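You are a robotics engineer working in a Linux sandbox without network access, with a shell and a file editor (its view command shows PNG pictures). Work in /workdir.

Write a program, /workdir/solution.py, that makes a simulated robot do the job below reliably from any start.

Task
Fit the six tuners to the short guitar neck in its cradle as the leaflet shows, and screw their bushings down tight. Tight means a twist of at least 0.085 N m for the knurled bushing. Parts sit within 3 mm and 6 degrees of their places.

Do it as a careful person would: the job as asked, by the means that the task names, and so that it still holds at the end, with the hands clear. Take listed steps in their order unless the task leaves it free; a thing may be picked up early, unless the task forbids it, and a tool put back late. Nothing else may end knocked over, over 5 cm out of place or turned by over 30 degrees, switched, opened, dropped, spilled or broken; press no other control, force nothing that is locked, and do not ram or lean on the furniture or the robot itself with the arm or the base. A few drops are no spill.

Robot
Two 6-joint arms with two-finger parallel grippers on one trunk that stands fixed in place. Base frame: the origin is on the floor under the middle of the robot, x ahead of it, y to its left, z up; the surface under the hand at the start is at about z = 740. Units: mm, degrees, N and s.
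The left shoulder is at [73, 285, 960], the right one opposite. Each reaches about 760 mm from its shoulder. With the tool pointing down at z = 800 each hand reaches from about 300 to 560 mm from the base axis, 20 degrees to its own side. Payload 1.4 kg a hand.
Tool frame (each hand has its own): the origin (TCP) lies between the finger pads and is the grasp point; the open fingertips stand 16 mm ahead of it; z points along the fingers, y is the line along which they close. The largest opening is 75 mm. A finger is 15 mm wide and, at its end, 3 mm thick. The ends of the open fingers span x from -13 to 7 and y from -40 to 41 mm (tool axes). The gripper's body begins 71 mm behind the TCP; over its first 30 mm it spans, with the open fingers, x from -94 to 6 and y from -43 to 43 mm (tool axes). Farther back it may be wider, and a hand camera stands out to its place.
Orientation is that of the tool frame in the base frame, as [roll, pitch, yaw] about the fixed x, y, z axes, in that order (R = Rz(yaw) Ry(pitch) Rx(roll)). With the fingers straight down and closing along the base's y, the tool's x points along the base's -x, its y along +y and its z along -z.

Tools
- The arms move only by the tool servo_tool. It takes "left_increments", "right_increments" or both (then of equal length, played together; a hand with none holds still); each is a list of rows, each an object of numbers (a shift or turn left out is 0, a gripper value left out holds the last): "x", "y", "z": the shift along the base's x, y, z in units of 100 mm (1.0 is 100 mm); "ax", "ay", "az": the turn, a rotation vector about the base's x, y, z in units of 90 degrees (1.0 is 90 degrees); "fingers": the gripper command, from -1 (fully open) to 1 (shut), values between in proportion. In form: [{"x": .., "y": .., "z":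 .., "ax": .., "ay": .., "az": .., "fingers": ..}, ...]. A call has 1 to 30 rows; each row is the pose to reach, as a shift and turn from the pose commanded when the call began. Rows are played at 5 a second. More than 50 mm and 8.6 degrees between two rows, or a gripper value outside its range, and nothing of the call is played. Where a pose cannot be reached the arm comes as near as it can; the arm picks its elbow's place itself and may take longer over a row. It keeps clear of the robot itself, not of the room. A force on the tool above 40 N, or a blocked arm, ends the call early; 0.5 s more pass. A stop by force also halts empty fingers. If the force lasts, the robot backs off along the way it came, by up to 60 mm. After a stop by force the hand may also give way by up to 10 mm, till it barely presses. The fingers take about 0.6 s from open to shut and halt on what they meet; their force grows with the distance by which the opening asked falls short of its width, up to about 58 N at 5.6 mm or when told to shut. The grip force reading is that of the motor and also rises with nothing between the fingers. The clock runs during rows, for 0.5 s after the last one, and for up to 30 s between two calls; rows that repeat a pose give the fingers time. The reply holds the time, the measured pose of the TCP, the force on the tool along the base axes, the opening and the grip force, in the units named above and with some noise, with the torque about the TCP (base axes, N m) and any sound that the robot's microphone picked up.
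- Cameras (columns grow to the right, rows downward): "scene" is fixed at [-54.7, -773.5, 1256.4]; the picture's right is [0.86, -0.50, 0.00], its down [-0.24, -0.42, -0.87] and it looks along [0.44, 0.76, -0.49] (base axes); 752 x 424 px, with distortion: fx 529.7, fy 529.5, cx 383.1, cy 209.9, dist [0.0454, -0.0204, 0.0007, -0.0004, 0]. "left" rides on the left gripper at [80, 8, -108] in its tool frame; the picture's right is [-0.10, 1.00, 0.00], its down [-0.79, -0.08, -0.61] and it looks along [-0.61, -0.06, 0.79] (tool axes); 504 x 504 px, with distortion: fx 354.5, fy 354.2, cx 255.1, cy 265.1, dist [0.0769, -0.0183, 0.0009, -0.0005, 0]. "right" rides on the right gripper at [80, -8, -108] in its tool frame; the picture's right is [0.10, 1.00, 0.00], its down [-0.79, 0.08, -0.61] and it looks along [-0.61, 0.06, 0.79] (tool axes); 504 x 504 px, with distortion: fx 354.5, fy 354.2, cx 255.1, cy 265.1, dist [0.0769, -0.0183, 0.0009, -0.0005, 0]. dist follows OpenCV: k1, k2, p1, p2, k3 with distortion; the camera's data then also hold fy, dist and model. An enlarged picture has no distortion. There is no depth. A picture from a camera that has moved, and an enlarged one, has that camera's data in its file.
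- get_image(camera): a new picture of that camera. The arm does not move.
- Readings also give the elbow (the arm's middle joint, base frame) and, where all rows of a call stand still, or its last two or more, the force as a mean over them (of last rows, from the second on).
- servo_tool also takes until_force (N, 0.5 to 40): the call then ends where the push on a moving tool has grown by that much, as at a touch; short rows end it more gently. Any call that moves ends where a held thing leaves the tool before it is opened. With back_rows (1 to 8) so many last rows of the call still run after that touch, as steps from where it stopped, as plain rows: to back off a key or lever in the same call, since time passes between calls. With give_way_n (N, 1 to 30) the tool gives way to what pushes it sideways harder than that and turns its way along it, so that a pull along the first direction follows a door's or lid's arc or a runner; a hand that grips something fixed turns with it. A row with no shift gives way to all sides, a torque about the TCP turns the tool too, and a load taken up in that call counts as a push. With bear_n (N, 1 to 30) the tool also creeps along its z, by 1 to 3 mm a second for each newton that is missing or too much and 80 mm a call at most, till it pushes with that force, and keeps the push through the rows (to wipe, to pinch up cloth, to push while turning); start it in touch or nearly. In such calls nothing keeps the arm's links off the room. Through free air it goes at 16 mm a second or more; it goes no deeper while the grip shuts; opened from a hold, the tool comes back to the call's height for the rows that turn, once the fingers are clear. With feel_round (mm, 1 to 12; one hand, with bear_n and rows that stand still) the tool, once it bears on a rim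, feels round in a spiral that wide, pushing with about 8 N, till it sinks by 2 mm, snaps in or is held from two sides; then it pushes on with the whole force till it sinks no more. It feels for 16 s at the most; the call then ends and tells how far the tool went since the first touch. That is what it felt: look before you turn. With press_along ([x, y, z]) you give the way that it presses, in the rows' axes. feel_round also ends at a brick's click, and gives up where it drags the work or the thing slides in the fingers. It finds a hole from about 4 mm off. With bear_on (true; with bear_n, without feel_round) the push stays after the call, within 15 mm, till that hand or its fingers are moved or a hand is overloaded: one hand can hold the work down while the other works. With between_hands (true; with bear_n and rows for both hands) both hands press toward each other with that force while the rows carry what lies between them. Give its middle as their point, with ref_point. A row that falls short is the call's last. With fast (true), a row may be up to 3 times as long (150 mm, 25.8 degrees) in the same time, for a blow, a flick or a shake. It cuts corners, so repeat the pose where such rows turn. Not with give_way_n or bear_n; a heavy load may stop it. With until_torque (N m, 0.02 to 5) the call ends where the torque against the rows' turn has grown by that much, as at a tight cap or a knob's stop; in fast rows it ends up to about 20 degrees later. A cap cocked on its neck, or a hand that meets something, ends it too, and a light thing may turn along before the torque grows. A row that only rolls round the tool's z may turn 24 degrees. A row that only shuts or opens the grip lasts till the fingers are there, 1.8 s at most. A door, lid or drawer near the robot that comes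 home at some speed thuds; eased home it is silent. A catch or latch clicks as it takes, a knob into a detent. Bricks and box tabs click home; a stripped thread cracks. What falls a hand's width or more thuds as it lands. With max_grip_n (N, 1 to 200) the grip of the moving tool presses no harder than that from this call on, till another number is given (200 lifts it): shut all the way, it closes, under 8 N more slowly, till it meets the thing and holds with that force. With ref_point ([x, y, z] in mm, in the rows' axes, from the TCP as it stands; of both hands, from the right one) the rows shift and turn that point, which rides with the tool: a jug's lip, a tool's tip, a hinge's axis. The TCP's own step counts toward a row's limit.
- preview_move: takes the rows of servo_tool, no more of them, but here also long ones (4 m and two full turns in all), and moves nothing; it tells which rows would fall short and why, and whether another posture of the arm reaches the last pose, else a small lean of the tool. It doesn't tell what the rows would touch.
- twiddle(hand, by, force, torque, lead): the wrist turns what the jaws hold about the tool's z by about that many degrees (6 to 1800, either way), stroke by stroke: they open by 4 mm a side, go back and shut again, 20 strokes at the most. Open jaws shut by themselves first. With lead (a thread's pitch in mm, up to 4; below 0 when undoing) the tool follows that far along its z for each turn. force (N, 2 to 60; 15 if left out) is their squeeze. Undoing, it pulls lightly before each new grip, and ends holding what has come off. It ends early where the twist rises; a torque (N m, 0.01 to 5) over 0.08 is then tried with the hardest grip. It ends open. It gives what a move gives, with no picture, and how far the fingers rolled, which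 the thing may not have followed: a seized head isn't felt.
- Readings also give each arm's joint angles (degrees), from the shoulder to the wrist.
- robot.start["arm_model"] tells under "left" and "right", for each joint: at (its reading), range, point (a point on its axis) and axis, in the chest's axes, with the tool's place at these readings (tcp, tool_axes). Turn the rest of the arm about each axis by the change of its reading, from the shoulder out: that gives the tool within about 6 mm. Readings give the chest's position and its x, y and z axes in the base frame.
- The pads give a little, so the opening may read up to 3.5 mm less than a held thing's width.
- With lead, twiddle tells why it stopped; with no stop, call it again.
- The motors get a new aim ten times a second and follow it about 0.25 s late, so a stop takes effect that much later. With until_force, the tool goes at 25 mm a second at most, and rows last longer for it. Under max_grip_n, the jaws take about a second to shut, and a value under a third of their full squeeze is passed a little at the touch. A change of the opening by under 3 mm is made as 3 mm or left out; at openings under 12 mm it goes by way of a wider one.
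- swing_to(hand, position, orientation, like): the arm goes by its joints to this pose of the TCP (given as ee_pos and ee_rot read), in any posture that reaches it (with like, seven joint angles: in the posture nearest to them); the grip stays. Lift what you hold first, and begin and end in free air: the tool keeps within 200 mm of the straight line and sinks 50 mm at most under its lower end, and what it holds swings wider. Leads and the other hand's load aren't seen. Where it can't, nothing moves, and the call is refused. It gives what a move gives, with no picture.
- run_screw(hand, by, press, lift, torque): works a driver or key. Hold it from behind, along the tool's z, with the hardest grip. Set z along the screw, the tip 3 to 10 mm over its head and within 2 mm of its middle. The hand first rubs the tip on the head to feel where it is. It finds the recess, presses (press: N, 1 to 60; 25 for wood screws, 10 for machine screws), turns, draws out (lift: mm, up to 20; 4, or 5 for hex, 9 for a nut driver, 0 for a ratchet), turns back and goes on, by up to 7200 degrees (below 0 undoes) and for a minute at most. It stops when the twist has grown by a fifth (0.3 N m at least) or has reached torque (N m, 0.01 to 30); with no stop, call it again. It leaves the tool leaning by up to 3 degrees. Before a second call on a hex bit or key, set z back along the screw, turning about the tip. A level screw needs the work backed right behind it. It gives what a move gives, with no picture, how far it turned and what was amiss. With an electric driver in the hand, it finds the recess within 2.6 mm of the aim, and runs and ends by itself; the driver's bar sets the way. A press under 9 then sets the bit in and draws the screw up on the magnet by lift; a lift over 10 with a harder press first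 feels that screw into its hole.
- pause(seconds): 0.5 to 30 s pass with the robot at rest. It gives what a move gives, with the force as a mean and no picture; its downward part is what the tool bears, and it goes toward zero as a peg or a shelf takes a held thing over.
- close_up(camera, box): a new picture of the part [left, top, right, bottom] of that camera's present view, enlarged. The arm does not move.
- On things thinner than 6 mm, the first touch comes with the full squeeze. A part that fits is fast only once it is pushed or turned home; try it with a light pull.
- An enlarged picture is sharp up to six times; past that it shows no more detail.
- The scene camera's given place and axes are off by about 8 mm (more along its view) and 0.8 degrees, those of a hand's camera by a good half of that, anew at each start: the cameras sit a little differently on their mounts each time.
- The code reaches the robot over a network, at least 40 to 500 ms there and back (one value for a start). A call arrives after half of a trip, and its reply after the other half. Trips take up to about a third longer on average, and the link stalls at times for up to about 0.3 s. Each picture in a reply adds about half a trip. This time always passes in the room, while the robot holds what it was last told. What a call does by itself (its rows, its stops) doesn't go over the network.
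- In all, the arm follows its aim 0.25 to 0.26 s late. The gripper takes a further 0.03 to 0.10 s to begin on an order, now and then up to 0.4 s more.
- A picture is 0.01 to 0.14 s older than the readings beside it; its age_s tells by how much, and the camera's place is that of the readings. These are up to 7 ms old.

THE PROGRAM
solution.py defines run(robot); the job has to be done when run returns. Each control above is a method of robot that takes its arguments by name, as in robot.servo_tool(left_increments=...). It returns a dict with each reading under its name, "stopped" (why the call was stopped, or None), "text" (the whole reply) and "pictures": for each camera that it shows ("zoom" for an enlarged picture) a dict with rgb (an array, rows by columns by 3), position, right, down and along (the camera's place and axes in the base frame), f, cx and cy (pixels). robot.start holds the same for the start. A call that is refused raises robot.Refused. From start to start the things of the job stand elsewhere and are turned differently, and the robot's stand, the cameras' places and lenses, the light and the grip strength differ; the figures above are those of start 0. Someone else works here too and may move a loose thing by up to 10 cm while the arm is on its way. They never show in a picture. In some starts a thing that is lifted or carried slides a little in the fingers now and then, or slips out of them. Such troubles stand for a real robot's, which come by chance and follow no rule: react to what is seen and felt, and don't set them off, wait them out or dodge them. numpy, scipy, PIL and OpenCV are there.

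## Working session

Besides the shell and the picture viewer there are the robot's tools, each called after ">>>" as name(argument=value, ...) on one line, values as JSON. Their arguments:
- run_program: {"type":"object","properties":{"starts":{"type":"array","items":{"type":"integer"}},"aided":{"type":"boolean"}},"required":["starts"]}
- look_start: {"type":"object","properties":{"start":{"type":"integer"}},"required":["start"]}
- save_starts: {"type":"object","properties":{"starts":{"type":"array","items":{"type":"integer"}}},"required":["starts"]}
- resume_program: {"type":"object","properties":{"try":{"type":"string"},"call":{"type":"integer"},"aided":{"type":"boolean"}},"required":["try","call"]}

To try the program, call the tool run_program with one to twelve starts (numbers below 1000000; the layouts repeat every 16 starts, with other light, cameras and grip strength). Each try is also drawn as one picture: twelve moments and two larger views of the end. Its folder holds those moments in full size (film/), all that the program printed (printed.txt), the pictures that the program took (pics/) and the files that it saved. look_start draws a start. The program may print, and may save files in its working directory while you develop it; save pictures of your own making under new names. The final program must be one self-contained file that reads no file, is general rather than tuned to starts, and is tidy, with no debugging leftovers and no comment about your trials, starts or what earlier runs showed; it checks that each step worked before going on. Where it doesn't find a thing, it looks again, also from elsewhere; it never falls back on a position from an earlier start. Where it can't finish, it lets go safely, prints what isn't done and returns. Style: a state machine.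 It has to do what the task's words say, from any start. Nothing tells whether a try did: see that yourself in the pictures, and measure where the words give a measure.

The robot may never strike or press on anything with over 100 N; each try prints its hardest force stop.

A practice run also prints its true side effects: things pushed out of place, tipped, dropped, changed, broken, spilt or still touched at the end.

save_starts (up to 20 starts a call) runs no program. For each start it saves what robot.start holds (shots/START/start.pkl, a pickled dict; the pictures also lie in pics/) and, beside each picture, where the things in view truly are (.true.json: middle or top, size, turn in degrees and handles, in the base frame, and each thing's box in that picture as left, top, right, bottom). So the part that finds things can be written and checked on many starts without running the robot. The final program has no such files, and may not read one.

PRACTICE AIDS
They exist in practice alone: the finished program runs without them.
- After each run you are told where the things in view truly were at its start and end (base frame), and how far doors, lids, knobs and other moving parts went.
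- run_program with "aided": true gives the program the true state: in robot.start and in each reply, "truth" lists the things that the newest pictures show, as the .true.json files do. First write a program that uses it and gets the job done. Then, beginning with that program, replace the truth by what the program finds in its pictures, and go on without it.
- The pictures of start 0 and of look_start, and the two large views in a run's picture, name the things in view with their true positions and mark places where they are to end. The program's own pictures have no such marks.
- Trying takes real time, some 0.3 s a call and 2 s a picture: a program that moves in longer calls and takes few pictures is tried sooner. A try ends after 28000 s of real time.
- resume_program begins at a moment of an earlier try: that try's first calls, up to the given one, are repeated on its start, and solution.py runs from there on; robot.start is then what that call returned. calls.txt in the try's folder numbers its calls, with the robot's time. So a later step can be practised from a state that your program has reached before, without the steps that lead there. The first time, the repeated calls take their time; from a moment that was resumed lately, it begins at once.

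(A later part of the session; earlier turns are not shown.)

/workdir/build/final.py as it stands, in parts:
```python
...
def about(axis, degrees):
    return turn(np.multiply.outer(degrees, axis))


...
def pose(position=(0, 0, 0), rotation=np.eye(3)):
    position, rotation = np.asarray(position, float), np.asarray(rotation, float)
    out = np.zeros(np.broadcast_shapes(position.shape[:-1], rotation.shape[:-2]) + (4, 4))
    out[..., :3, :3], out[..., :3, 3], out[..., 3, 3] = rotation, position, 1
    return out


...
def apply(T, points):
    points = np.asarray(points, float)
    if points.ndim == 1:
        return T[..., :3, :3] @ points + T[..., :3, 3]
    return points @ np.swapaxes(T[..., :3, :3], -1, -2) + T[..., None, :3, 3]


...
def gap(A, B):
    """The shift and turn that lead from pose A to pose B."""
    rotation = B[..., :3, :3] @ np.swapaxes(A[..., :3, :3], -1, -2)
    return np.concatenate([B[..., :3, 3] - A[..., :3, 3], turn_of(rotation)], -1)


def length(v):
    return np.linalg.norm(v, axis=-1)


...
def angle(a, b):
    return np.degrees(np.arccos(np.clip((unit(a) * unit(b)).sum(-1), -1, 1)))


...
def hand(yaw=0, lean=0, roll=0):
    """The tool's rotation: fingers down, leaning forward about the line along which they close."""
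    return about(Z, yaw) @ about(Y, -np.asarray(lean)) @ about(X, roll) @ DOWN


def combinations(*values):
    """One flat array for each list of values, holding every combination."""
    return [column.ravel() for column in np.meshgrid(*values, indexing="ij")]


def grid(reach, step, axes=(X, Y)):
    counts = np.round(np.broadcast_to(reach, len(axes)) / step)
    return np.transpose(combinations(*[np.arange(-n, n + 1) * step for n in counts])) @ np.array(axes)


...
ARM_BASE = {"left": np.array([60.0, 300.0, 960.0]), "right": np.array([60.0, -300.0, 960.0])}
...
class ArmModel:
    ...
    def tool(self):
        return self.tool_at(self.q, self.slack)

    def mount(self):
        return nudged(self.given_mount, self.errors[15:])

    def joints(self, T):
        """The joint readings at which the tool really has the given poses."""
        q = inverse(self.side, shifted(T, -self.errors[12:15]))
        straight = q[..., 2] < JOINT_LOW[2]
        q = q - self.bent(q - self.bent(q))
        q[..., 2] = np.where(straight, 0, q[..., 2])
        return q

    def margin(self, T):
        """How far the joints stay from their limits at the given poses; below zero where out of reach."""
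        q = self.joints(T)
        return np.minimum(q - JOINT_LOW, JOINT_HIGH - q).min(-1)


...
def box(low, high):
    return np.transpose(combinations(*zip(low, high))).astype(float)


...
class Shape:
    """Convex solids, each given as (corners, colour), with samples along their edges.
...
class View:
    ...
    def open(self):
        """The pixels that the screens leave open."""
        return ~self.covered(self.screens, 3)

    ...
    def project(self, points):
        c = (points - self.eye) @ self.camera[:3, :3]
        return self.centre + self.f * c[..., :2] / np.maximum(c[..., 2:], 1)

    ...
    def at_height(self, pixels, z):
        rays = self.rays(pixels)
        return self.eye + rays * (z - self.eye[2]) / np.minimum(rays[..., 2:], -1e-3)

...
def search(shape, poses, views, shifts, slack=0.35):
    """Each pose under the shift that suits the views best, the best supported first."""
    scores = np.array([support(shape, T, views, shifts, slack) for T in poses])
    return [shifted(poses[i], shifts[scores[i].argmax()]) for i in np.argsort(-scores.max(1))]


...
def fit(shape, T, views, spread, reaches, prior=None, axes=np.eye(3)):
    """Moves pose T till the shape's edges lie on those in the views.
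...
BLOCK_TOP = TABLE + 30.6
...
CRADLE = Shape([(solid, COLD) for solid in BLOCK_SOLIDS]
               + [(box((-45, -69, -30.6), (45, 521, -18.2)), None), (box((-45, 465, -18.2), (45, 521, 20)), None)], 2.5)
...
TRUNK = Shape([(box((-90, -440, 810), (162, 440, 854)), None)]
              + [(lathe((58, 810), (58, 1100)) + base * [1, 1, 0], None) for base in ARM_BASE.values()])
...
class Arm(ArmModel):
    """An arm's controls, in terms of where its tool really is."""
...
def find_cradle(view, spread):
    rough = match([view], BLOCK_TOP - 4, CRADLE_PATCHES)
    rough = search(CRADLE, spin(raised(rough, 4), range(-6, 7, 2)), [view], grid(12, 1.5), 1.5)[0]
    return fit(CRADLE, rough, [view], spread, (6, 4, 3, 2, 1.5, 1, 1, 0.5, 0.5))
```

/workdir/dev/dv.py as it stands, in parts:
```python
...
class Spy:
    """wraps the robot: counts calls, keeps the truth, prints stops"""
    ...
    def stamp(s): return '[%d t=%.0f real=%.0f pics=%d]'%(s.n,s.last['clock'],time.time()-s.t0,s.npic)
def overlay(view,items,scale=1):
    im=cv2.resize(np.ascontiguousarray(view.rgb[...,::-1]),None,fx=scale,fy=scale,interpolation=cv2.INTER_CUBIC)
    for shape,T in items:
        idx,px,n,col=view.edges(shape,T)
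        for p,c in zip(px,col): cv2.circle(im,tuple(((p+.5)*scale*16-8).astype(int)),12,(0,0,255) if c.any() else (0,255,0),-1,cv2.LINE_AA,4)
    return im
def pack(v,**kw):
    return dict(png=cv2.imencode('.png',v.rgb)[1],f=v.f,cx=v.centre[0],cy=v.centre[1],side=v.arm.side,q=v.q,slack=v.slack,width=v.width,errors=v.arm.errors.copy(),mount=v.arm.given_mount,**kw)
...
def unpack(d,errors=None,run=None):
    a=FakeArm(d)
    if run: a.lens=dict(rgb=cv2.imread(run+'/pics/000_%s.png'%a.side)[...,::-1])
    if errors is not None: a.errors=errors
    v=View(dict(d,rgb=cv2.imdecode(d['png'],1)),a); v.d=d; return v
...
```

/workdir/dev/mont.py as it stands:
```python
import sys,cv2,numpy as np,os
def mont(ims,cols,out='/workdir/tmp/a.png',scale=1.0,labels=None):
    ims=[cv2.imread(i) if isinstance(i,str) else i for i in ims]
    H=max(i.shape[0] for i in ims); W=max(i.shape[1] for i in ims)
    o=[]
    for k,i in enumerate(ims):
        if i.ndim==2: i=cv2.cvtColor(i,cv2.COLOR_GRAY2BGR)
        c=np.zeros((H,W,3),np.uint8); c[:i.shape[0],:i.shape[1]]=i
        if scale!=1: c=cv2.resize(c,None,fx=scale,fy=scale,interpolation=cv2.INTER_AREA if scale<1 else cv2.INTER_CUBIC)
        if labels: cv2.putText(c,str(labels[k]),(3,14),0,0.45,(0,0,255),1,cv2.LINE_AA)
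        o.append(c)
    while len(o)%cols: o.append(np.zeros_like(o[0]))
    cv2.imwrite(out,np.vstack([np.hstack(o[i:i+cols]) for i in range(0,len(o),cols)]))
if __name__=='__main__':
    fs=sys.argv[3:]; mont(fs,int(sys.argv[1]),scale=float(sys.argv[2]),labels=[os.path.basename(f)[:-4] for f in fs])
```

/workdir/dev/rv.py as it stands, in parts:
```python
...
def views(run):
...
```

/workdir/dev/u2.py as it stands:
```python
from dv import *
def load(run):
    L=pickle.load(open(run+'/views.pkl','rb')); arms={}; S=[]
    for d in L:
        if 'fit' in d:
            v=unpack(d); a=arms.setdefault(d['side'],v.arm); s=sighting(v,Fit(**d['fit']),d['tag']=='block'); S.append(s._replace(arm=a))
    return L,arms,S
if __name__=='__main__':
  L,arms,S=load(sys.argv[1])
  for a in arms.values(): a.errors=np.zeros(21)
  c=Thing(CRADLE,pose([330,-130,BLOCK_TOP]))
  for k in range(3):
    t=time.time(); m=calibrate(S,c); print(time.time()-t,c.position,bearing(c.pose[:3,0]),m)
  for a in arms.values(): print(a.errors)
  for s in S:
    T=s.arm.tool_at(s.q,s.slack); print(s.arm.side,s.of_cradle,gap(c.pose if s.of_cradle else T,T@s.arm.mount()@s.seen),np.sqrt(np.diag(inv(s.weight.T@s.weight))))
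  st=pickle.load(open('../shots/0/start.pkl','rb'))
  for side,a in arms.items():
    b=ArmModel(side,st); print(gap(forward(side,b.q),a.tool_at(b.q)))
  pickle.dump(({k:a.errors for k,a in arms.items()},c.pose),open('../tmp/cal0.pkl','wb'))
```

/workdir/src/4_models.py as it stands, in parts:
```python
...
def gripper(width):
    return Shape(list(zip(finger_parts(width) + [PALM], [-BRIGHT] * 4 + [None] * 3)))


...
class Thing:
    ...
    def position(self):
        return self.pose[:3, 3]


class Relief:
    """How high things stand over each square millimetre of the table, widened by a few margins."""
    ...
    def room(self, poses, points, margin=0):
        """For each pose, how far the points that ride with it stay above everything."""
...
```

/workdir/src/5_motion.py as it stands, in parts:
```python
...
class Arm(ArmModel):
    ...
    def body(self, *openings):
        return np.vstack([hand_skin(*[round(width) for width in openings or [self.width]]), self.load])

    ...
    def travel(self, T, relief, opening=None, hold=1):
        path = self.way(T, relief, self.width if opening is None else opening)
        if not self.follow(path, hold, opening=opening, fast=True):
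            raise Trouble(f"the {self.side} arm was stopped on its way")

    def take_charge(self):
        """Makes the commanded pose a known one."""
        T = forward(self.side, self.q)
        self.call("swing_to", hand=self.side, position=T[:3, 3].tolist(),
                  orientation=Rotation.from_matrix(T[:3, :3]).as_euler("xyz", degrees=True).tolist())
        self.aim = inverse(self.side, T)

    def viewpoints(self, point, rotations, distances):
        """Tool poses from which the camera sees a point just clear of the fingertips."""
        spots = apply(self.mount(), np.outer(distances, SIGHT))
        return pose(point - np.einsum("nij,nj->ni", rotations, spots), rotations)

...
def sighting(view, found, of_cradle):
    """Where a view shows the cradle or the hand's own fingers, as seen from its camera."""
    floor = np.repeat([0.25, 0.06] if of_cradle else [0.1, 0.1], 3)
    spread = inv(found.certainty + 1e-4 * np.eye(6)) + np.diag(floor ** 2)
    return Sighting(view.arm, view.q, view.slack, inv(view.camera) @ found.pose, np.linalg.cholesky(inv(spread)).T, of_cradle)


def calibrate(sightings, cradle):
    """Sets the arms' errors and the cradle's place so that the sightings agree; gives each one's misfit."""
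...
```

```bash
cd /workdir/dev && cat > /tmp/a.py <<'E'
import sys; sys.path.insert(0,'/workdir/dev')
from dv import *
L=pickle.load(open('/workdir/runs/030_start5/views.pkl','rb'))
seen={}
for d in L:
    for t in d.get('truth',[]):
        seen[(t['name'],tuple(t['centre']))]=t
for k,t in seen.items():
    if 'sealed' not in k[0] and 'knurl' not in k[0]: print(t)
E
python3 /tmp/a.py; cat /workdir/runs/030_start5/printed.txt | grep -n -i "side effect\|hardest\|pushed" ; ls /workdir/runs/030_start5/pics | tail -5
```

```text
{'name': 'short guitar neck', 'centre': [569.0, 258.0, 753.0], 'size': [596.0, 75.0, 26.0], 'yaw': -84.0, 'tilt': 0, 'foot_top_z': [740.0, 766.0]}
{'name': 'tuner board', 'centre': [457.0, -135.0, 749.0], 'size': [120.0, 250.0, 18.0], 'yaw': -90.0, 'tilt': 0, 'foot_top_z': [740.0, 757.0]}
{'name': 'neck cradle', 'centre': [417.0, 270.0, 765.0], 'size': [590.0, 90.0, 50.0], 'yaw': -90.0, 'tilt': 0, 'foot_top_z': [740.0, 790.0]}
{'name': 'red plug', 'centre': [519.0, -500.0, 746.0], 'size': [12.0, 12.0, 48.0], 'yaw': 90.0, 'tilt': 90, 'foot_top_z': [740.0, 752.0]}
{'name': 'tuner leaflet', 'centre': [788.0, 164.0, 873.0], 'size': [420.0, 193.0, 265.0], 'yaw': -97.0, 'tilt': 0, 'foot_top_z': [740.0, 1005.0]}
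{'name': 'carton', 'centre': [417.0, 760.0, 750.0], 'size': [88.0, 30.0, 21.0], 'yaw': 0.0, 'tilt': 0, 'foot_top_z': [740.0, 761.0]}
{'name': 'blue patch lead', 'centre': [621.0, -416.0, 743.0], 'corners': [[607.0, -368.0, 742.0], [601.0, -477.0, 746.0], [641.0, -477.0, 746.0], [636.0, -367.0, 742.0]], 'top_z': 746.0}
{'name': 'red patch lead', 'centre': [539.0, -417.0, 743.0], 'corners': [[527.0, -371.0, 742.0], [519.0, -477.0, 746.0], [559.0, -477.0, 746.0], [557.0, -371.0, 742.0]], 'top_z': 746.0}
114_zoom.png
115_zoom.json
115_zoom.png
116_zoom.json
116_zoom.png
```

View /workdir/runs/030_start5/film/11_139s.png

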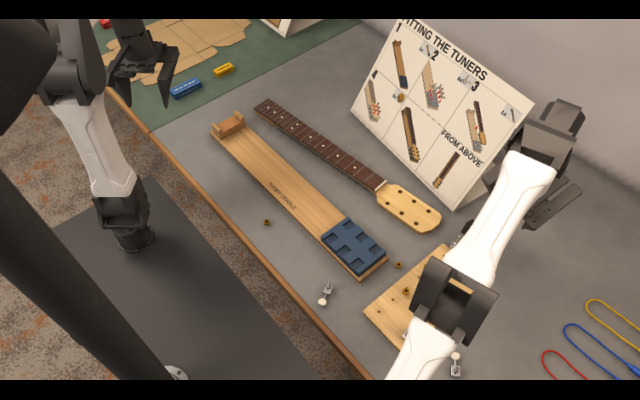

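```bash
cd /workdir && cp solution.py dev/collect0.py && cat > solution.py <<'E'
import sys
sys.path.insert(0,'/workdir/dev')
from dv import *
def run(robot):
    print(robot.start['text'][:1500])
    r=robot.pause(seconds=1); print(r['text'][:1200])
    r=robot.get_image(camera='scene')
    r=robot.close_up(camera='scene',box=[480,100,720,340])
E
```

```text
(no output)
```

>>> resume_program(try="030_start5", call=97, aided=true)

```text
start 5: the program ran to its end; ended at 141 s after 3 calls; force stops 1, the hardest at 40 N; side effects: none; picture: runs/031_start5/film.png
truly, at the start (base frame, mm): short guitar neck middle [569.0, 258.0, 753.0], turned -84.0 degrees; sealed tuner middle [393.0, -269.0, 760.0], turned -50.0 degrees; sealed tuner middle [300.0, 1.0, 760.0], turned 115.0 degrees; sealed tuner middle [437.0, -160.0, 769.0], turned -180.0 degrees; sealed tuner middle [477.0, -160.0, 769.0], turned -180.0 degrees; sealed tuner middle [376.0, -171.0, 769.0], turned -81.0 degrees; sealed tuner middle [602.0, -109.0, 762.0], turned -141.0 degrees; knurled bushing middle [315.0, 229.0, 746.0], turned 96.0 degrees; knurled bushing middle [708.0, -85.0, 746.0], turned 16.0 degrees; knurled bushing middle [465.0, -50.0, 746.0], turned -29.0 degrees; knurled bushing middle [428.0, -106.0, 755.0], turned -134.0 degrees; knurled bushing middle [504.0, -96.0, 755.0], turned 169.0 degrees; knurled bushing middle [614.0, -162.0, 746.0], turned -65.0 degrees; neck cradle middle [417.0, 270.0, 765.0], turned -90.0 degrees; red plug middle [519.0, -500.0, 746.0], turned 90.0 degrees; red patch lead middle [539.0, -417.0, 743.0]
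truly, at the end (base frame, mm): short guitar neck middle [569.0, 258.0, 753.0], turned -84.0 degrees; sealed tuner middle [393.0, -269.0, 760.0], turned -50.0 degrees; sealed tuner middle [300.0, 1.0, 760.0], turned 115.0 degrees; sealed tuner middle [437.0, -160.0, 769.0], turned -180.0 degrees; sealed tuner middle [477.0, -160.0, 769.0], turned -180.0 degrees; sealed tuner middle [376.0, -171.0, 769.0], turned -81.0 degrees; sealed tuner middle [602.0, -109.0, 762.0], turned -141.0 degrees; knurled bushing middle [315.0, 229.0, 746.0], turned 96.0 degrees; knurled bushing middle [708.0, -85.0, 746.0], turned 16.0 degrees; knurled bushing middle [465.0, -50.0, 746.0], turned -29.0 degrees; knurled bushing middle [428.0, -106.0, 755.0], turned -134.0 degrees; knurled bushing middle [504.0, -96.0, 755.0], turned 169.0 degrees; knurled bushing middle [614.0, -162.0, 746.0], turned -65.0 degrees; tuner board middle [457.0, -135.0, 749.0], turned -90.0 degrees; blue patch lead middle [621.0, -416.0, 743.0]; red patch lead middle [539.0, -417.0, 743.0]
clock: 138.5
left_ee_pos: [234.6, 486.6, 992.2]
left_ee_rot: [-177.8, -3.0, -133.6]
left_wrist_force: [-0.4, 1.5, 0.2]
left_mean force: [2.08, 1.8, 0.16]
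left_wrist_torque: [0.03, 0.04, 0.0]
left_gripper_width: 75.0
left_grip_force: 0.0
left_joint angles: [-48.0, 8.8, 0.0, 93.0, 81.3, 87.9, -1.7]
left_elbow: [100.0, 345.0, 1220.9]
right_ee_pos: [609.5, -159.3, 972.6]
right_ee_rot: [172.4, 32.1, 171.4]
right_wrist_force: [7.8, 2.5, 1.4]
right_mean force: [-39.16, -10.7, -19.84]
right_wrist_torque: [-0.05, 0.05, -0.02]
right_gripper_width: 75.0
right_grip_force: 0.0
right_joint angles: [14.3, 54.4, 0.0, 29.8, 63.2, 94.8, 19.3]
right_elbow: [287.9, -241.9, 1113.9]
right joints allow a turn about the tool's z of: [90.0, -140.0]
chest position: [0.1, -0.1, 960.1]
chest axes: [[1.0, 0.0, 0.0], [0.0, 1.0, 0.0], [0.0, 0.0, 1.0]]
stops so far: 1, the hardest at 40 N
stopped in row 11 (right hand): the force on the tool passed its limit at 40 N (the readings are from after the stop); the commanded pose is now the measured one
clock: 140.3
left_ee_pos: [234.6, 486.6, 992.1]
left_ee_rot: [-177.8, -3.0, -133.6]
left_wrist_force: [1.3, 0.0, -0.3]
left_mean force: [0.34, 0.19, 0.16]
left_wrist_torque: [0.04, -0.01, 0.01]
left_gripper_width: 75.0
left_grip_force: 0.2
left_joint angles: [-48.0, 8.8, 0.0, 93.0, 81.3, 87.9, -1.6]
left_elbow: [100.0, 345.0, 1220.9]
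right_ee_pos: [611.8, -155.7, 977.1]
right_ee_rot: [170.5, 32.7, 169.3]
right_wrist_force: [-3.8, -0.9, -2.1]
right_mean force: [-2.4, -0.58, -1.47]
right_wrist_torque: [-0.03, 0.0, 0.04]
right_gripper_width: 75.0
right_grip_force: 0.0
right_joint angles: [14.3, 54.0, 0.0, 29.9, 62.4, 94.4, 21.0]
right_elbow: [286.0, -242.0, 1115.1]
chest position: [0.1, -0.1, 960.1]
chest axes: [[1.0, 0.0, 0.0], [0.0, 1.0, 0.0], [0.0, 0.0, 1.0]]
stops so far: 1, the hardest at 40 N
```

```bash
cd /workdir
cd dev && cat > v1.py <<'E'
from dv import *
run=sys.argv[1]
L=pickle.load(open(run+'/views.pkl','rb'))
print([(d['tag']) for d in L].count('part'),[(d['tag']) for d in L].count('wide'))
mont([unpack(d).rgb[...,::-1] for d in L if d['tag']=='part'][:30],6,scale=.5)
E
python3 v1.py ../runs/030_start0; cat mont.py
```

```text
25 9
import sys,cv2,numpy as np,os
def mont(ims,cols,out='/workdir/tmp/a.png',scale=1.0,labels=None):
    ims=[cv2.imread(i) if isinstance(i,str) else i for i in ims]
    H=max(i.shape[0] for i in ims); W=max(i.shape[1] for i in ims)
    o=[]
    for k,i in enumerate(ims):
        if i.ndim==2: i=cv2.cvtColor(i,cv2.COLOR_GRAY2BGR)
        c=np.zeros((H,W,3),np.uint8); c[:i.shape[0],:i.shape[1]]=i
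        if scale!=1: c=cv2.resize(c,None,fx=scale,fy=scale,interpolation=cv2.INTER_AREA if scale<1 else cv2.INTER_CUBIC)
        if labels: cv2.putText(c,str(labels[k]),(3,14),0,0.45,(0,0,255),1,cv2.LINE_AA)
        o.append(c)
    while len(o)%cols: o.append(np.zeros_like(o[0]))
    cv2.imwrite(out,np.vstack([np.hstack(o[i:i+cols]) for i in range(0,len(o),cols)]))
if __name__=='__main__':
    fs=sys.argv[3:]; mont(fs,int(sys.argv[1]),scale=float(sys.argv[2]),labels=[os.path.basename(f)[:-4] for f in fs])
```

View /workdir/tmp/a.png

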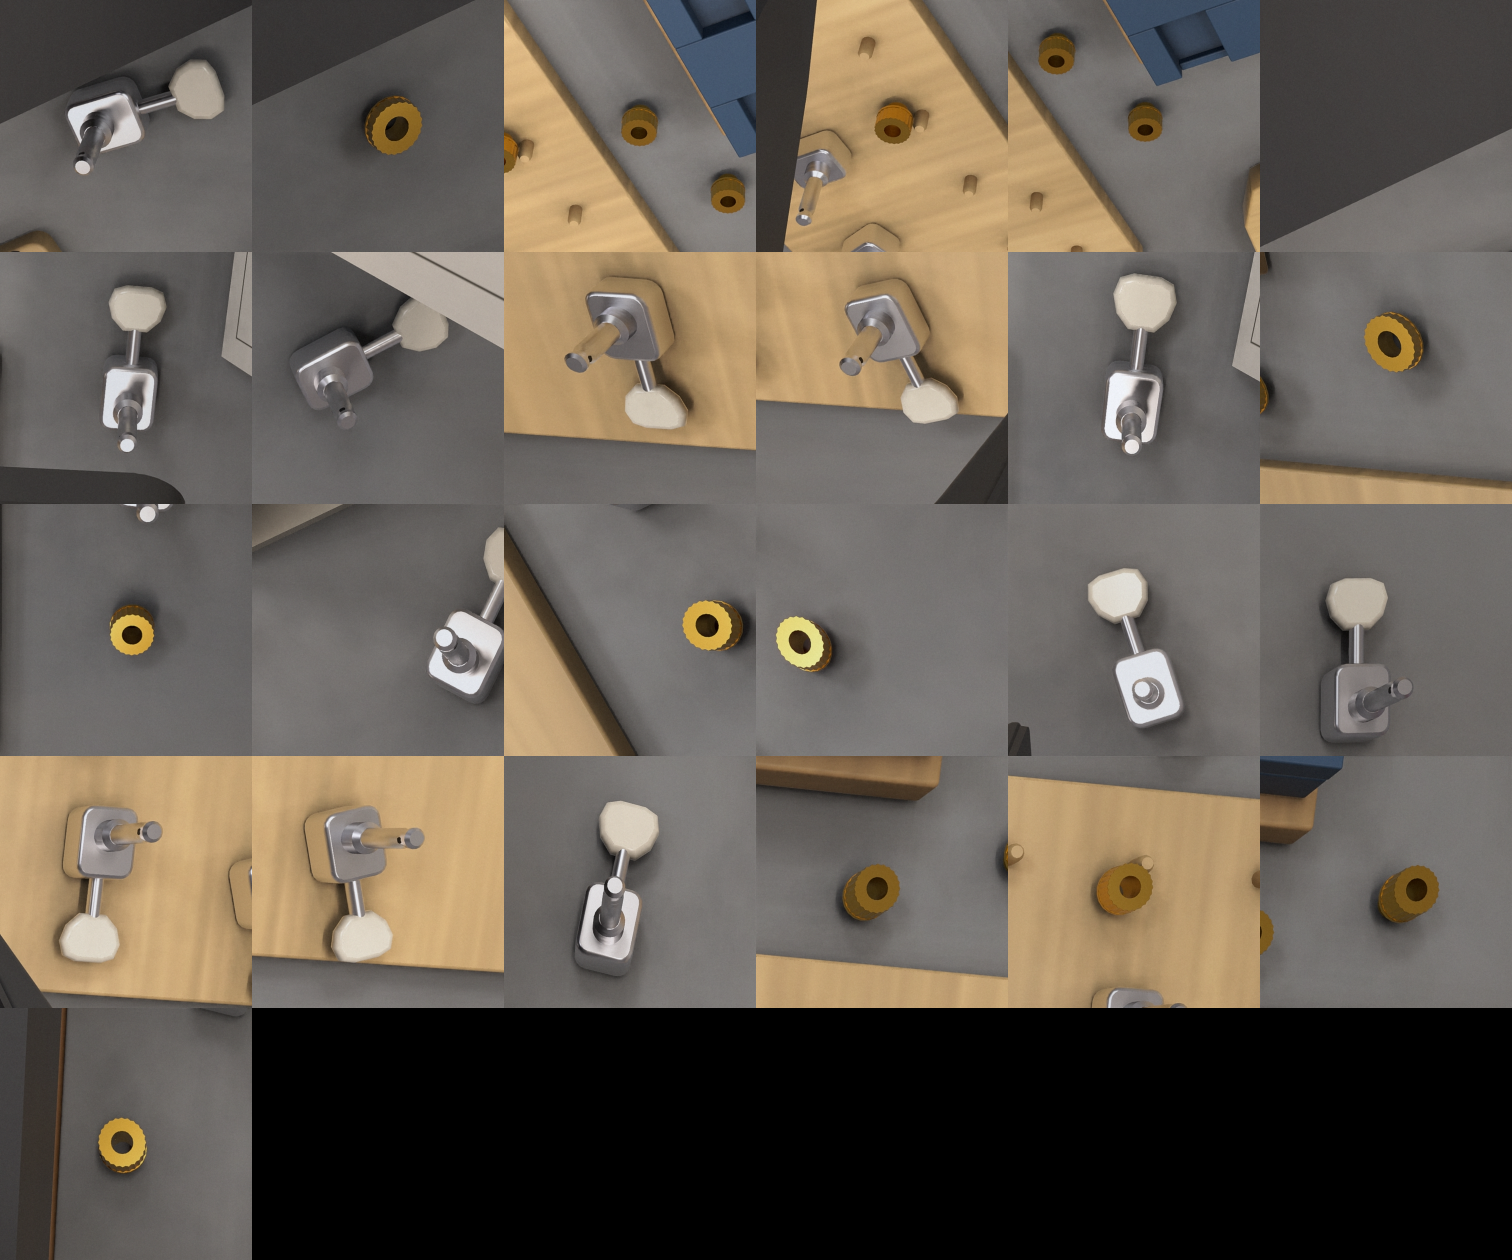

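```bash
cd /workdir/dev && cat > v2.py <<'E'
from u2 import *
from scipy.optimize import least_squares
def truepose(t):
    if 'sealed' in t['name']:
        R=about(Z,t['yaw']+90); return TUNER,pose(np.array(t['centre'])-R@[15,0,20],R)
    return BUSHING,pose(np.array(t['centre'])-[0,0,6])
def parts(run):
    L,arms,S=load(run)
    cal=[d for d in L if d['tag']=='calib'][0]
    tc=[t for d in L for t in d.get('truth',[]) if 'cradle' in t['name']][0]
    C=pose(np.r_[np.add(tc['centre'][:2],[0,-225]),BLOCK_TOP]); W=cal['cradle']@inv(C)
    out=[];ims=[]
    for d in L:
        if d['tag']=='part' and not d['target']['tilt']:
            v=unpack(d); sh,T=truepose(d['target']); T0=W@T
            T1=search(sh,[T0],[v],grid(12,.7,v.camera[:3,:2].T),.7)[0]
            f=fit(sh,T1,[v],(5,5,5,.3,.3,2),(2,1,1,.5,.5))
            if f.support>.4: out.append((d,inv(v.camera)@f.pose,T,sh is TUNER))
            ims.append(overlay(v,[(sh,f.pose)])); print(d['side'],d['target']['name'][:6],d['target']['centre'],'%.2f'%f.support,v.at_height(v.project(apply(f.pose,[0,0,10])),T[2,3]+10)-apply(T0,[0,0,10]),gap(T0,f.pose))
    mont(ims,6,scale=.5)
    return L,arms,S,C,out
if __name__=='__main__':
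    pickle.dump(parts(sys.argv[1])[3:],open(sys.argv[1]+'/parts.pkl','wb'))
E
python3 v2.py ../runs/030_start5; python3 v2.py ../runs/030_start0
```

```text
right knurle [315.0, 229.0, 746.0] 0.21 [-3.38  6.37 -0.  ] [-3.41  6.51 -1.3   0.   -0.01  0.  ]
right sealed [300.0, 1.0, 760.0] 0.73 [-2.24  2.91 -0.  ] [-1.83  2.6  -1.36  0.03  0.    0.32]
right knurle [465.0, -50.0, 746.0] 0.82 [-3.68  4.85 -0.  ] [-2.97  4.47 -0.91  0.01  0.01  0.11]
right knurle [428.0, -106.0, 755.0] 0.77 [-3.42  5.52 -0.  ] [-2.64  4.82 -1.15  0.01 -0.    0.17]
right sealed [437.0, -160.0, 769.0] 0.79 [ 7.78 -4.98 -0.  ] [ 7.01 -5.07 -1.5  -0.04  0.01  0.9 ]
right knurle [708.0, -85.0, 746.0] 0.91 [ 6.17 -5.93 -0.  ] [ 5.07 -6.33  3.46 -0.01  0.01  0.14]
right knurle [465.0, -50.0, 746.0] 0.84 [ 7.79 -6.17 -0.  ] [ 7.75 -6.15 -0.08  0.    0.   -0.01]
right knurle [504.0, -96.0, 755.0] 0.69 [ 7.25 -5.51 -0.  ] [ 8.3  -5.84  3.47  0.01  0.02  0.11]
right knurle [614.0, -162.0, 746.0] 0.69 [ 7.08 -5.91 -0.  ] [ 6.93 -5.39  4.64 -0.01 -0.01 -0.05]
right sealed [207.0, -170.0, 760.0] 0.73 [0.99 4.33 0.  ] [ 0.88  4.47  0.36  0.07 -0.01 -0.84]
right knurle [215.0, -1.0, 746.0] 0.78 [1.25 4.4  0.  ] [ 0.48  3.87  2.32  0.02 -0.    0.11]
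right knurle [347.0, -204.0, 746.0] 0.83 [-0.69  4.81  0.  ] [-0.26  4.57 -0.57  0.02  0.01  0.09]
right knurle [331.0, -257.0, 755.0] 0.78 [-1.52  6.19  0.  ] [-0.58  5.4  -1.32  0.02  0.01  0.19]
right knurle [396.0, -188.0, 746.0] 0.79 [-1.62  5.33  0.  ] [-1.14  5.14 -0.53  0.02  0.02  0.05]
right knurle [178.0, -236.0, 746.0] 0.07 [ 7.9  -9.17  0.  ] [ 6.42 -5.68  6.19 -0.   -0.    0.03]
right sealed [526.0, -226.0, 760.0] 0.76 [1.6  2.39 0.  ] [ 1.7   0.33 -4.73 -0.03  0.02 -0.14]
right sealed [625.0, -275.0, 760.0] 0.57 [-0.35  2.26  0.  ] [ 0.52  1.05 -2.75  0.02 -0.02  0.02]
right sealed [337.0, -310.0, 769.0] 0.67 [ 3.42 -0.34  0.  ] [ 2.43 -1.18 -1.7   0.06  0.11  0.02]
right sealed [397.0, -320.0, 769.0] 0.70 [ 3.3  -0.06  0.  ] [ 2.55 -1.05 -1.88  0.07  0.12  0.42]
right sealed [526.0, -226.0, 760.0] 0.77 [0.71 0.56 0.  ] [ 0.81 -0.31 -2.81 -0.03  0.03 -0.02]
right knurle [396.0, -188.0, 746.0] 0.88 [ 1.85 -1.07  0.  ] [ 3.01 -0.61  3.11  0.01  0.01  0.07]
right knurle [525.0, -289.0, 746.0] 0.57 [1.24 0.85 0.  ] [ 1.2   1.31  1.02 -0.01 -0.01 -0.01]
right sealed [625.0, -275.0, 760.0] -0.01 [  4.57 -10.72   0.  ] [  4.7  -11.08   1.86   0.    -0.    -0.45]
right knurle [525.0, -289.0, 746.0] 0.23 [-16.67  -5.53   0.  ] [-16.3   -5.69   0.81  -0.    -0.    -0.  ]
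right knurle [525.0, -289.0, 746.0] 0.06 [-15.7   -0.46   0.  ] [-14.93  -1.76   3.7    0.    -0.     0.01]
right sealed [332.0, -445.0, 760.0] 0.79 [-2.66 -3.23  0.  ] [-2.94 -2.91 -4.98  0.    0.06  0.08]
right sealed [332.0, -445.0, 760.0] 0.65 [-5.07 -3.71  0.  ] [-3.27 -3.35 -4.17 -0.19 -0.01  1.13]
right sealed [337.0, -310.0, 769.0] 0.73 [-3.36 -1.61  0.  ] [-2.99 -1.55 -0.84 -0.01 -0.02  0.4 ]
right sealed [397.0, -320.0, 769.0] 0.71 [-3.43 -1.77  0.  ] [-2.59 -1.74 -1.33 -0.08 -0.11  0.07]
right sealed [207.0, -170.0, 760.0] 0.77 [-2.12 -3.16  0.  ] [-1.98 -1.3  -4.7  -0.02  0.06  0.29]
right knurle [347.0, -204.0, 746.0] 0.92 [-3.75 -3.69  0.  ] [-3.86 -3.77  0.24 -0.01 -0.01  0.09]
right knurle [331.0, -257.0, 755.0] 0.88 [-3.55 -2.3   0.  ] [-4.07 -2.53  1.23 -0.   -0.01  0.11]
right knurle [396.0, -188.0, 746.0] 0.75 [-5.08 -3.43  0.  ] [-5.17 -3.49  0.15 -0.    0.01  0.24]
right knurle [178.0, -236.0, 746.0] 0.60 [-1.79 -3.14  0.  ] [-1.7  -3.59  1.91  0.02  0.01  0.17]
```

View /workdir/tmp/a.png

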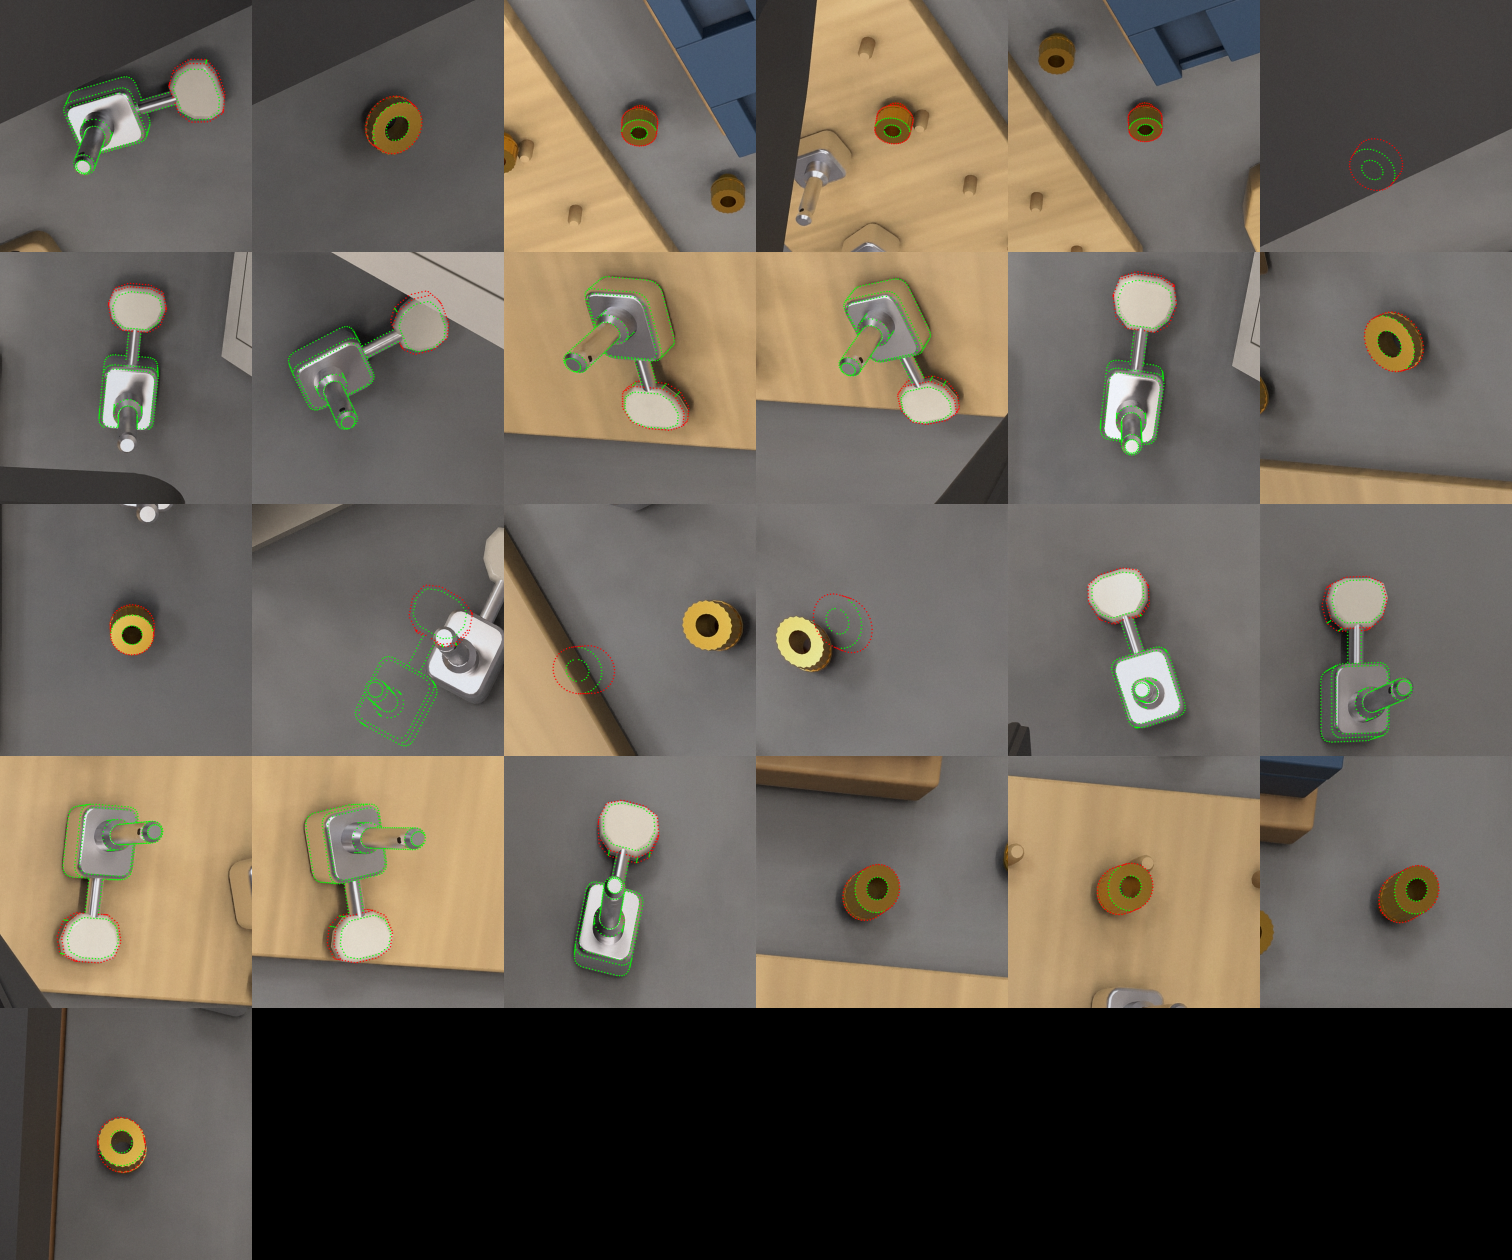

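```bash
cd /workdir/dev && cat > /tmp/a.py <<'E'
import sys; sys.path.insert(0,'/workdir/dev')
from dv import *
for run in ('030_start0','030_start5'):
  L=pickle.load(open('/workdir/runs/%s/views.pkl'%run,'rb'))
  for d in L:
    if d['tag'] in('wide','block') and d['side']=='right': print(d['tag'],d['side'],d['q'].round(1),d['aim']-d['q'],d['slack'].round(1),d['force'])
  print([d for d in L if d['tag']=='calib'][0]['errors'])
E
python3 /tmp/a.py
cd /workdir && cat > solution.py <<'E'
import sys
sys.path.insert(0,'/workdir/dev')
from dv import *
def run(robot):
    robot=Spy(robot); log=[]
    try: go(robot,log)
    finally: pickle.dump(log,open('views.pkl','wb'))
def go(robot,log):
    arms=L,R=[Arm(s,robot) for s in ('left','right')]
    def look(a,tag,p=None,size=None):
        v=a.look(p,size); log.append(pack(v,tag=tag,truth=robot.truth,point=p,force=a.force,torque=a.torque,aim=a.aim,t=robot.last['clock'])); return v
    trunk=Thing(TRUNK,np.eye(4))
    def unknown(x): return [trunk,Thing(Shape([(box((100,-800,0),(950,800,800)),None),(box((x,-150,0),(950,800,1010)),None)]),np.eye(4))]
    relief=Relief(unknown(560))
    for a in arms: a.take_charge()
    park=lambda a:pose(ARM_BASE[a.side]*[0,1.65,0]+[230,0,990],hand(45*np.sign(ARM_BASE[a.side][1])))
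    L.travel(park(L),relief)
    tc=[t for t in robot.start['truth'] if 'cradle' in t['name']][0]
    cradle=Thing(CRADLE,pose([tc['centre'][0],tc['centre'][1]-225,BLOCK_TOP]))
    relief=Relief(unknown(cradle.position[0]+230)+[Thing(Shape([(box((tc['centre'][0]+230,tc['centre'][1]-380,0),(950,800,1010)),None)]),np.eye(4))])
    a=R; mine=[]
    yaw,lean,roll,dist=combinations(range(-180,180,15),(-35,-25,-10,5,20,35,45),(-40,-20,0,20,40),(170,210,260,320,400))
    T=a.viewpoints(cradle.position,hand(yaw,lean,roll),dist)
    eye=(T@a.mount())[:,:3,3]; slant=angle(eye-cradle.position,Z)
    T=T[(a.margin(T)>5)&(slant<62)&(slant>10)&(a.joints(T)[:,2]>36)&(eye[:,0]>150)]; T=T[a.room(relief,T,a.body(),10)>30]
    q=a.joints(T); feat=q/[15,15,20,25,20,60]
    pick=[int(np.argmin(np.abs(q[:,4:]).sum(1)+length(T[:,:3,3]-cradle.position-[0,0,200])))]
    while len(pick)<60: pick.append(int(length(feat[:,None]-feat[pick]).min(1).argmax()))
    print(a.side,len(T),'candidates')
    order=[pick.pop(0)]
    while pick:
        k=min(pick,key=lambda i:length(feat[i]-feat[order[-1]])); pick.remove(k); order.append(k)
    for n,i in enumerate(order):
        w={1:45,2:16}.get(n,75)
        try: a.travel(T[i],relief,w,hold=5)
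        except Trouble as e: print(e); continue
        if n==0:
            v=look(a,'block'); f=find_cradle(v,(15,15,15,6,6,6))
        else:
            v=look(a,'block',cradle.position,220)
            f=fit(CRADLE,search(CRADLE,[cradle.pose],[v],grid(30,2),2)[0],[v],(10,10,10,4,4,4),(5,4,3,2,1,1,.5,.5))
        log[-1]['fit']=f._asdict()
        if f.support>.4: mine.append(sighting(v,f,True))
        e=gap(cradle.pose,f.pose); sup=f.support
        if n<3:
            v=look(a,'fingers',apply(a.tool(),[0,0,0]),max(a.width+40,70)); v.screens=[]; G=gripper(a.width)
            f=fit(G,search(G,[v.tool],[v],grid(9,.75,v.camera[:3,:2].T),.75)[0],[v],(6,6,6,1,1,1),(3,2,1,1,.5,.5)); log[-1]['fit']=f._asdict()
            mine.append(sighting(v,f,False))
        m=calibrate(mine,cradle)
        print(' ',n,a.q.round(),'pred err',e,'sup %.2f'%sup,'misfit max %.1f'%m.max(),robot.stamp())
    log.append(dict(tag='calib',errors={a.side:a.errors for a in arms},cradle=cradle.pose))
E
```

```text
block right [ 37.7   9.2 112.3  53.8  -1.4  -7.6] [ 0.85 -0.43  0.8  -0.65  0.08  0.2 ] [ 0.6  1.   0.5 -0.9 -0.7 -1. ] [-0.7   1.01  1.39]
block right [ 40.8 -11.  133.7  34.4   3.7  10.2] [ 0.64 -0.44  0.53 -0.73  0.63  0.71] [ 0.5 -0.4  0.6 -1.   0.6  1. ] [0.85 0.61 0.45]
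block right [ 31.6 -22.4 145.7  27.9 -11.8 -66.9] [ 0.11 -0.14  0.59 -1.06 -0.24 -0.49] [-1.   0.8 -0.8 -1.  -1.  -1. ] [1.9  1.72 0.98]
block right [  8.4 -19.8 152.3  25.8 -25.4  92.4] [-1.11  0.28 -0.02  0.91 -0.92 -1.61] [ 1.   0.3  1.  -1.  -0.9  1. ] [ 2.64  0.55 -0.34]
block right [  3.    6.3 128.6  42.9 -31.4  52.5] [-0.21  0.34 -0.38  0.76 -0.43 -0.74] [-0.4  0.7 -0.2  0.4 -1.  -0.4] [-1.91  0.58 -0.01]
block right [ 12.4  34.5  89.9  75.3 -21.7  78.4] [-0.16  0.52 -0.44  0.87  0.62  0.28] [ 1.   0.5 -1.   1.   0.6  1. ] [-1.81 -0.38  0.71]
block right [ 20.5  26.2  94.8  69.4 -24.3 -76.4] [ 0.06 -0.24  0.19 -0.53 -0.54 -0.5 ] [ 1.   0.2  0.  -0.9 -0.5 -1. ] [ 4.52  1.   -0.52]
block right [ 68.4  29.6  98.   65.3  28.1 -22. ] [ 0.27  0.34 -0.25 -0.19  0.42  0.56] [-0.4  1.   0.2 -1.   1.  -0. ] [-0.99 -0.41  1.34]
block right [ 74.5   9.5 124.8  44.2  32.6 -49.9] [ 0.44 -0.15  0.11 -0.22  0.35 -0.18] [-0.5 -0.8  0.6 -1.   1.  -1. ] [ 0.1   2.16 -0.56]
block right [ 71.8 -15.4 149.   26.2  28.3 -87.2] [ 0.11 -0.45  0.34 -0.33 -0.74 -0.31] [-1.   0.1 -0.3 -1.  -0.9 -1. ] [-0.65  1.36  0.4 ]
block right [ 56.7 -17.1 142.   34.5  22.8  94.2] [-0.42  0.31 -0.02  0.17 -0.11 -0.05] [-1.  -0.3 -0.6 -0.3 -1.   1. ] [1.24 1.46 0.61]
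block right [ 46.4  16.7 112.6  53.7  19.5 107. ] [ 0.34 -0.06  0.17  0.46 -0.42  0.98] [-1.   0.7 -0.6  0.2 -1.   1. ] [ 0.09 -0.54 -0.25]
wide right [ 58.1  23.1  86.7  63.6 -14.1 103. ] [-0.28  0.33 -0.79  0.99 -0.58 -0.96] [ 1.   1.  -1.   1.  -1.  -0.5] [-2.92 -3.16 -1.36]
wide right [ 49.8  -8.  117.9  67.7   0.6  79.4] [ 0.01  0.35 -0.31  0.22  0.59 -0.59] [-0.7 -1.   1.   1.   1.  -0.5] [0.52 0.58 0.64]
wide right [  9.4  43.1  62.3  64.9 -29.1 100.7] [-0.44 -0.65  2.16 -0.9  -0.58 -0.04] [-0.4  1.  -1.  -0.3 -1.   1. ] [-4.35 -0.9  -0.51]
wide right [ 4.6 43.8 49.5 83.6  0.9 94.1] [-0.32  0.11 -0.07  0.41  0.37 -0.69] [-0.3  0.6 -0.3  0.9  1.  -0.3] [-0.88 -0.03 -1.66]
wide right [-17.9  70.   24.9  73.3 -28.8 103.9] [-0.64 -0.41  1.76 -0.31 -0.58 -0.31] [-0.2 -1.   1.  -0.7 -1.   1. ] [-4.15  0.48 -0.62]
wide right [-25.8  44.7  51.5  76.2 -13.6 109.6] [-0.29 -0.04  0.01  0.06  0.55  0.22] [ 0.1 -1.   1.  -1.   1.   1. ] [ 4.6  -2.85  1.33]
wide right [-54.8  27.   88.3  75.2 -26.8  61.9] [-0.47  0.45  0.15 -0.68 -0.2  -1.  ] [-0.3 -1.   1.  -1.  -1.  -1. ] [ 1.64 -3.61 -0.1 ]
wide right [-75.4  23.7  95.1  85.5 -13.9  25.5] [-0.09 -0.12  0.62 -0.2   0.76 -0.23] [-0.3 -1.   1.   1.   1.  -0.6] [ 0.2  -3.95  0.12]
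wide right [-49.6  -5.6 130.5  76.7 -18.6  35.9] [ 0.5  -0.04 -0.17 -0.39 -0.49  0.87] [ 1.  -1.   1.  -0.9 -1.   1. ] [0.75 0.08 0.29]
{'left': array([ 0.67,  1.54, -0.89,  6.23,  0.45,  1.83,  0.  , -0.  , -0.11,  0.59,  0.27,  0.  ,  2.89,  2.7 , -3.66, -1.38, -3.02, -2.56, -0.41,  0.31,  0.27]), 'right': array([-0.44, -0.26,  0.56,  2.78, -0.54,  0.02,  0.  ,  0.05, -0.05,  0.85,  0.06,  0.  , -2.89, -2.7 , -3.28,  2.83, -0.93, -4.34, -0.53, -0.04,  0.22])}
block right [43.3 32.8 81.9 44.8 -1.6 -0.5] [ 0.08  0.25 -0.04 -0.54  0.11 -0.17] [ 0.6  0.4  0.5 -1.  -1.   1. ] [-2.92 -1.57 -0.06]
block right [ 45.1  22.6 106.2  16.9  -5.8 -43.6] [ 0.24 -0.34  0.07 -0.6  -0.48 -0.3 ] [-0.3 -0.9  1.  -1.  -1.  -1. ] [ 1.88  1.7  -0.92]
block right [ 63.2  25.  106.3  20.5  23.8 -96.8] [ 0.39  0.44 -0.37  0.95  0.99  0.01] [-1.   0.4  1.  -0.1 -0.8 -1. ] [-0.79 -1.13  1.19]
block right [ 67.2  49.1  66.9  55.1  33.1 -58.9] [ 0.34  0.65 -0.91  1.04  0.66  0.84] [-0.4 -0.3  1.  -0.2  0.6  0.6] [-1.32 -3.69  0.13]
block right [50.4 54.7 52.  64.6 20.3 79.5] [ 0.02 -0.43  0.47 -0.78 -0.41  0.36] [-1.   1.  -0.4 -0.1 -1.   1. ] [ 4.32  6.46 -0.5 ]
block right [ 33.6  51.6  47.9  68.3 -18.5   3.1] [ 0.11  0.2  -0.2   0.46 -0.58 -0.62] [-1.  -1.   1.  -0.4 -1.  -1. ] [-3.58 -2.61 -0.85]
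block right [ 24.7  48.8  64.   58.4 -30.5  59.1] [-0.04 -0.32  0.27 -0.43 -0.52  0.3 ] [-0.6 -1.   0.7 -1.  -0.8  1. ] [ 6.78  2.45 -0.61]
block right [ 32.2  35.2  80.8  44.9 -17.3  64.7] [ 0.04 -0.48  0.57 -0.93  0.64  0.43] [ 1.  -0.4 -0.5 -0.2  1.   1. ] [2.76 1.76 0.16]
block right [ 28.1  24.7 104.8  23.9 -23.5  96.1] [-0.07 -0.41  0.55 -0.88 -0.74  0.34] [-1.  -0.4 -0.7  0.3 -0.9  1. ] [ 3.73  1.96 -0.74]
block right [55.5 26.7 93.8 35.5 22.5 91.6] [ 0.23  0.23 -0.22  0.78  0.78 -0.32] [ 0.5  1.  -1.   0.5  1.  -1. ] [-2.47 -3.14 -0.44]
block right [ 42.2  44.9  68.1  47.5 -14.2 -47.3] [ 0.03  0.24  0.01  0.52 -0.59 -0.54] [-1.   0.7 -0.3  0.4 -1.  -1. ] [-4.13 -3.33 -0.48]
block right [ 35.7  27.6  92.3  36.6 -21.7 -93.7] [ 0.18 -0.48  0.39 -0.73 -0.34 -0.35] [-1.  -0.   0.2 -0.7 -1.  -1. ] [ 3.36  1.97 -0.17]
wide right [ 51.8  54.6  42.3  66.6 -27.2 112.8] [ 0.05 -0.51  0.99 -0.43 -0.67  0.63] [ 1.   1.  -1.   1.  -0.7  1. ] [-0.56 -1.2  -0.34]
wide right [53.9 32.3 67.  75.6  1.2 81.9] [ 0.01 -0.28  0.39 -0.2   0.39 -0.55] [ 0.7 -1.   1.   1.   1.  -0.9] [2.25 2.73 0.87]
wide right [  4.9  56.   38.8  67.7 -27.3 110.9] [-0.12  0.09  0.44 -0.2  -0.79  0.26] [ 1.  1. -1.  1. -1.  1.] [-6.26  0.96 -0.78]
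{'left': array([ -1.02,  -0.08,   0.32,  -2.66,  -2.58,   0.27,   0.  ,   0.03,  -0.  ,   0.66,  -0.05,   0.  , -11.75,  -1.18,   2.05,   0.87,  -3.86,   7.76,  -0.29,   0.09,  -0.17]), 'right': array([-1.59, -1.09,  2.49,  5.95, -0.8 ,  0.01,  0.  ,  0.08, -0.44,  0.77, -0.27,  0.  , 11.75,  1.18, -8.53,  3.28,  2.19, -0.6 ,  0.14,  0.07, -0.23])}
```

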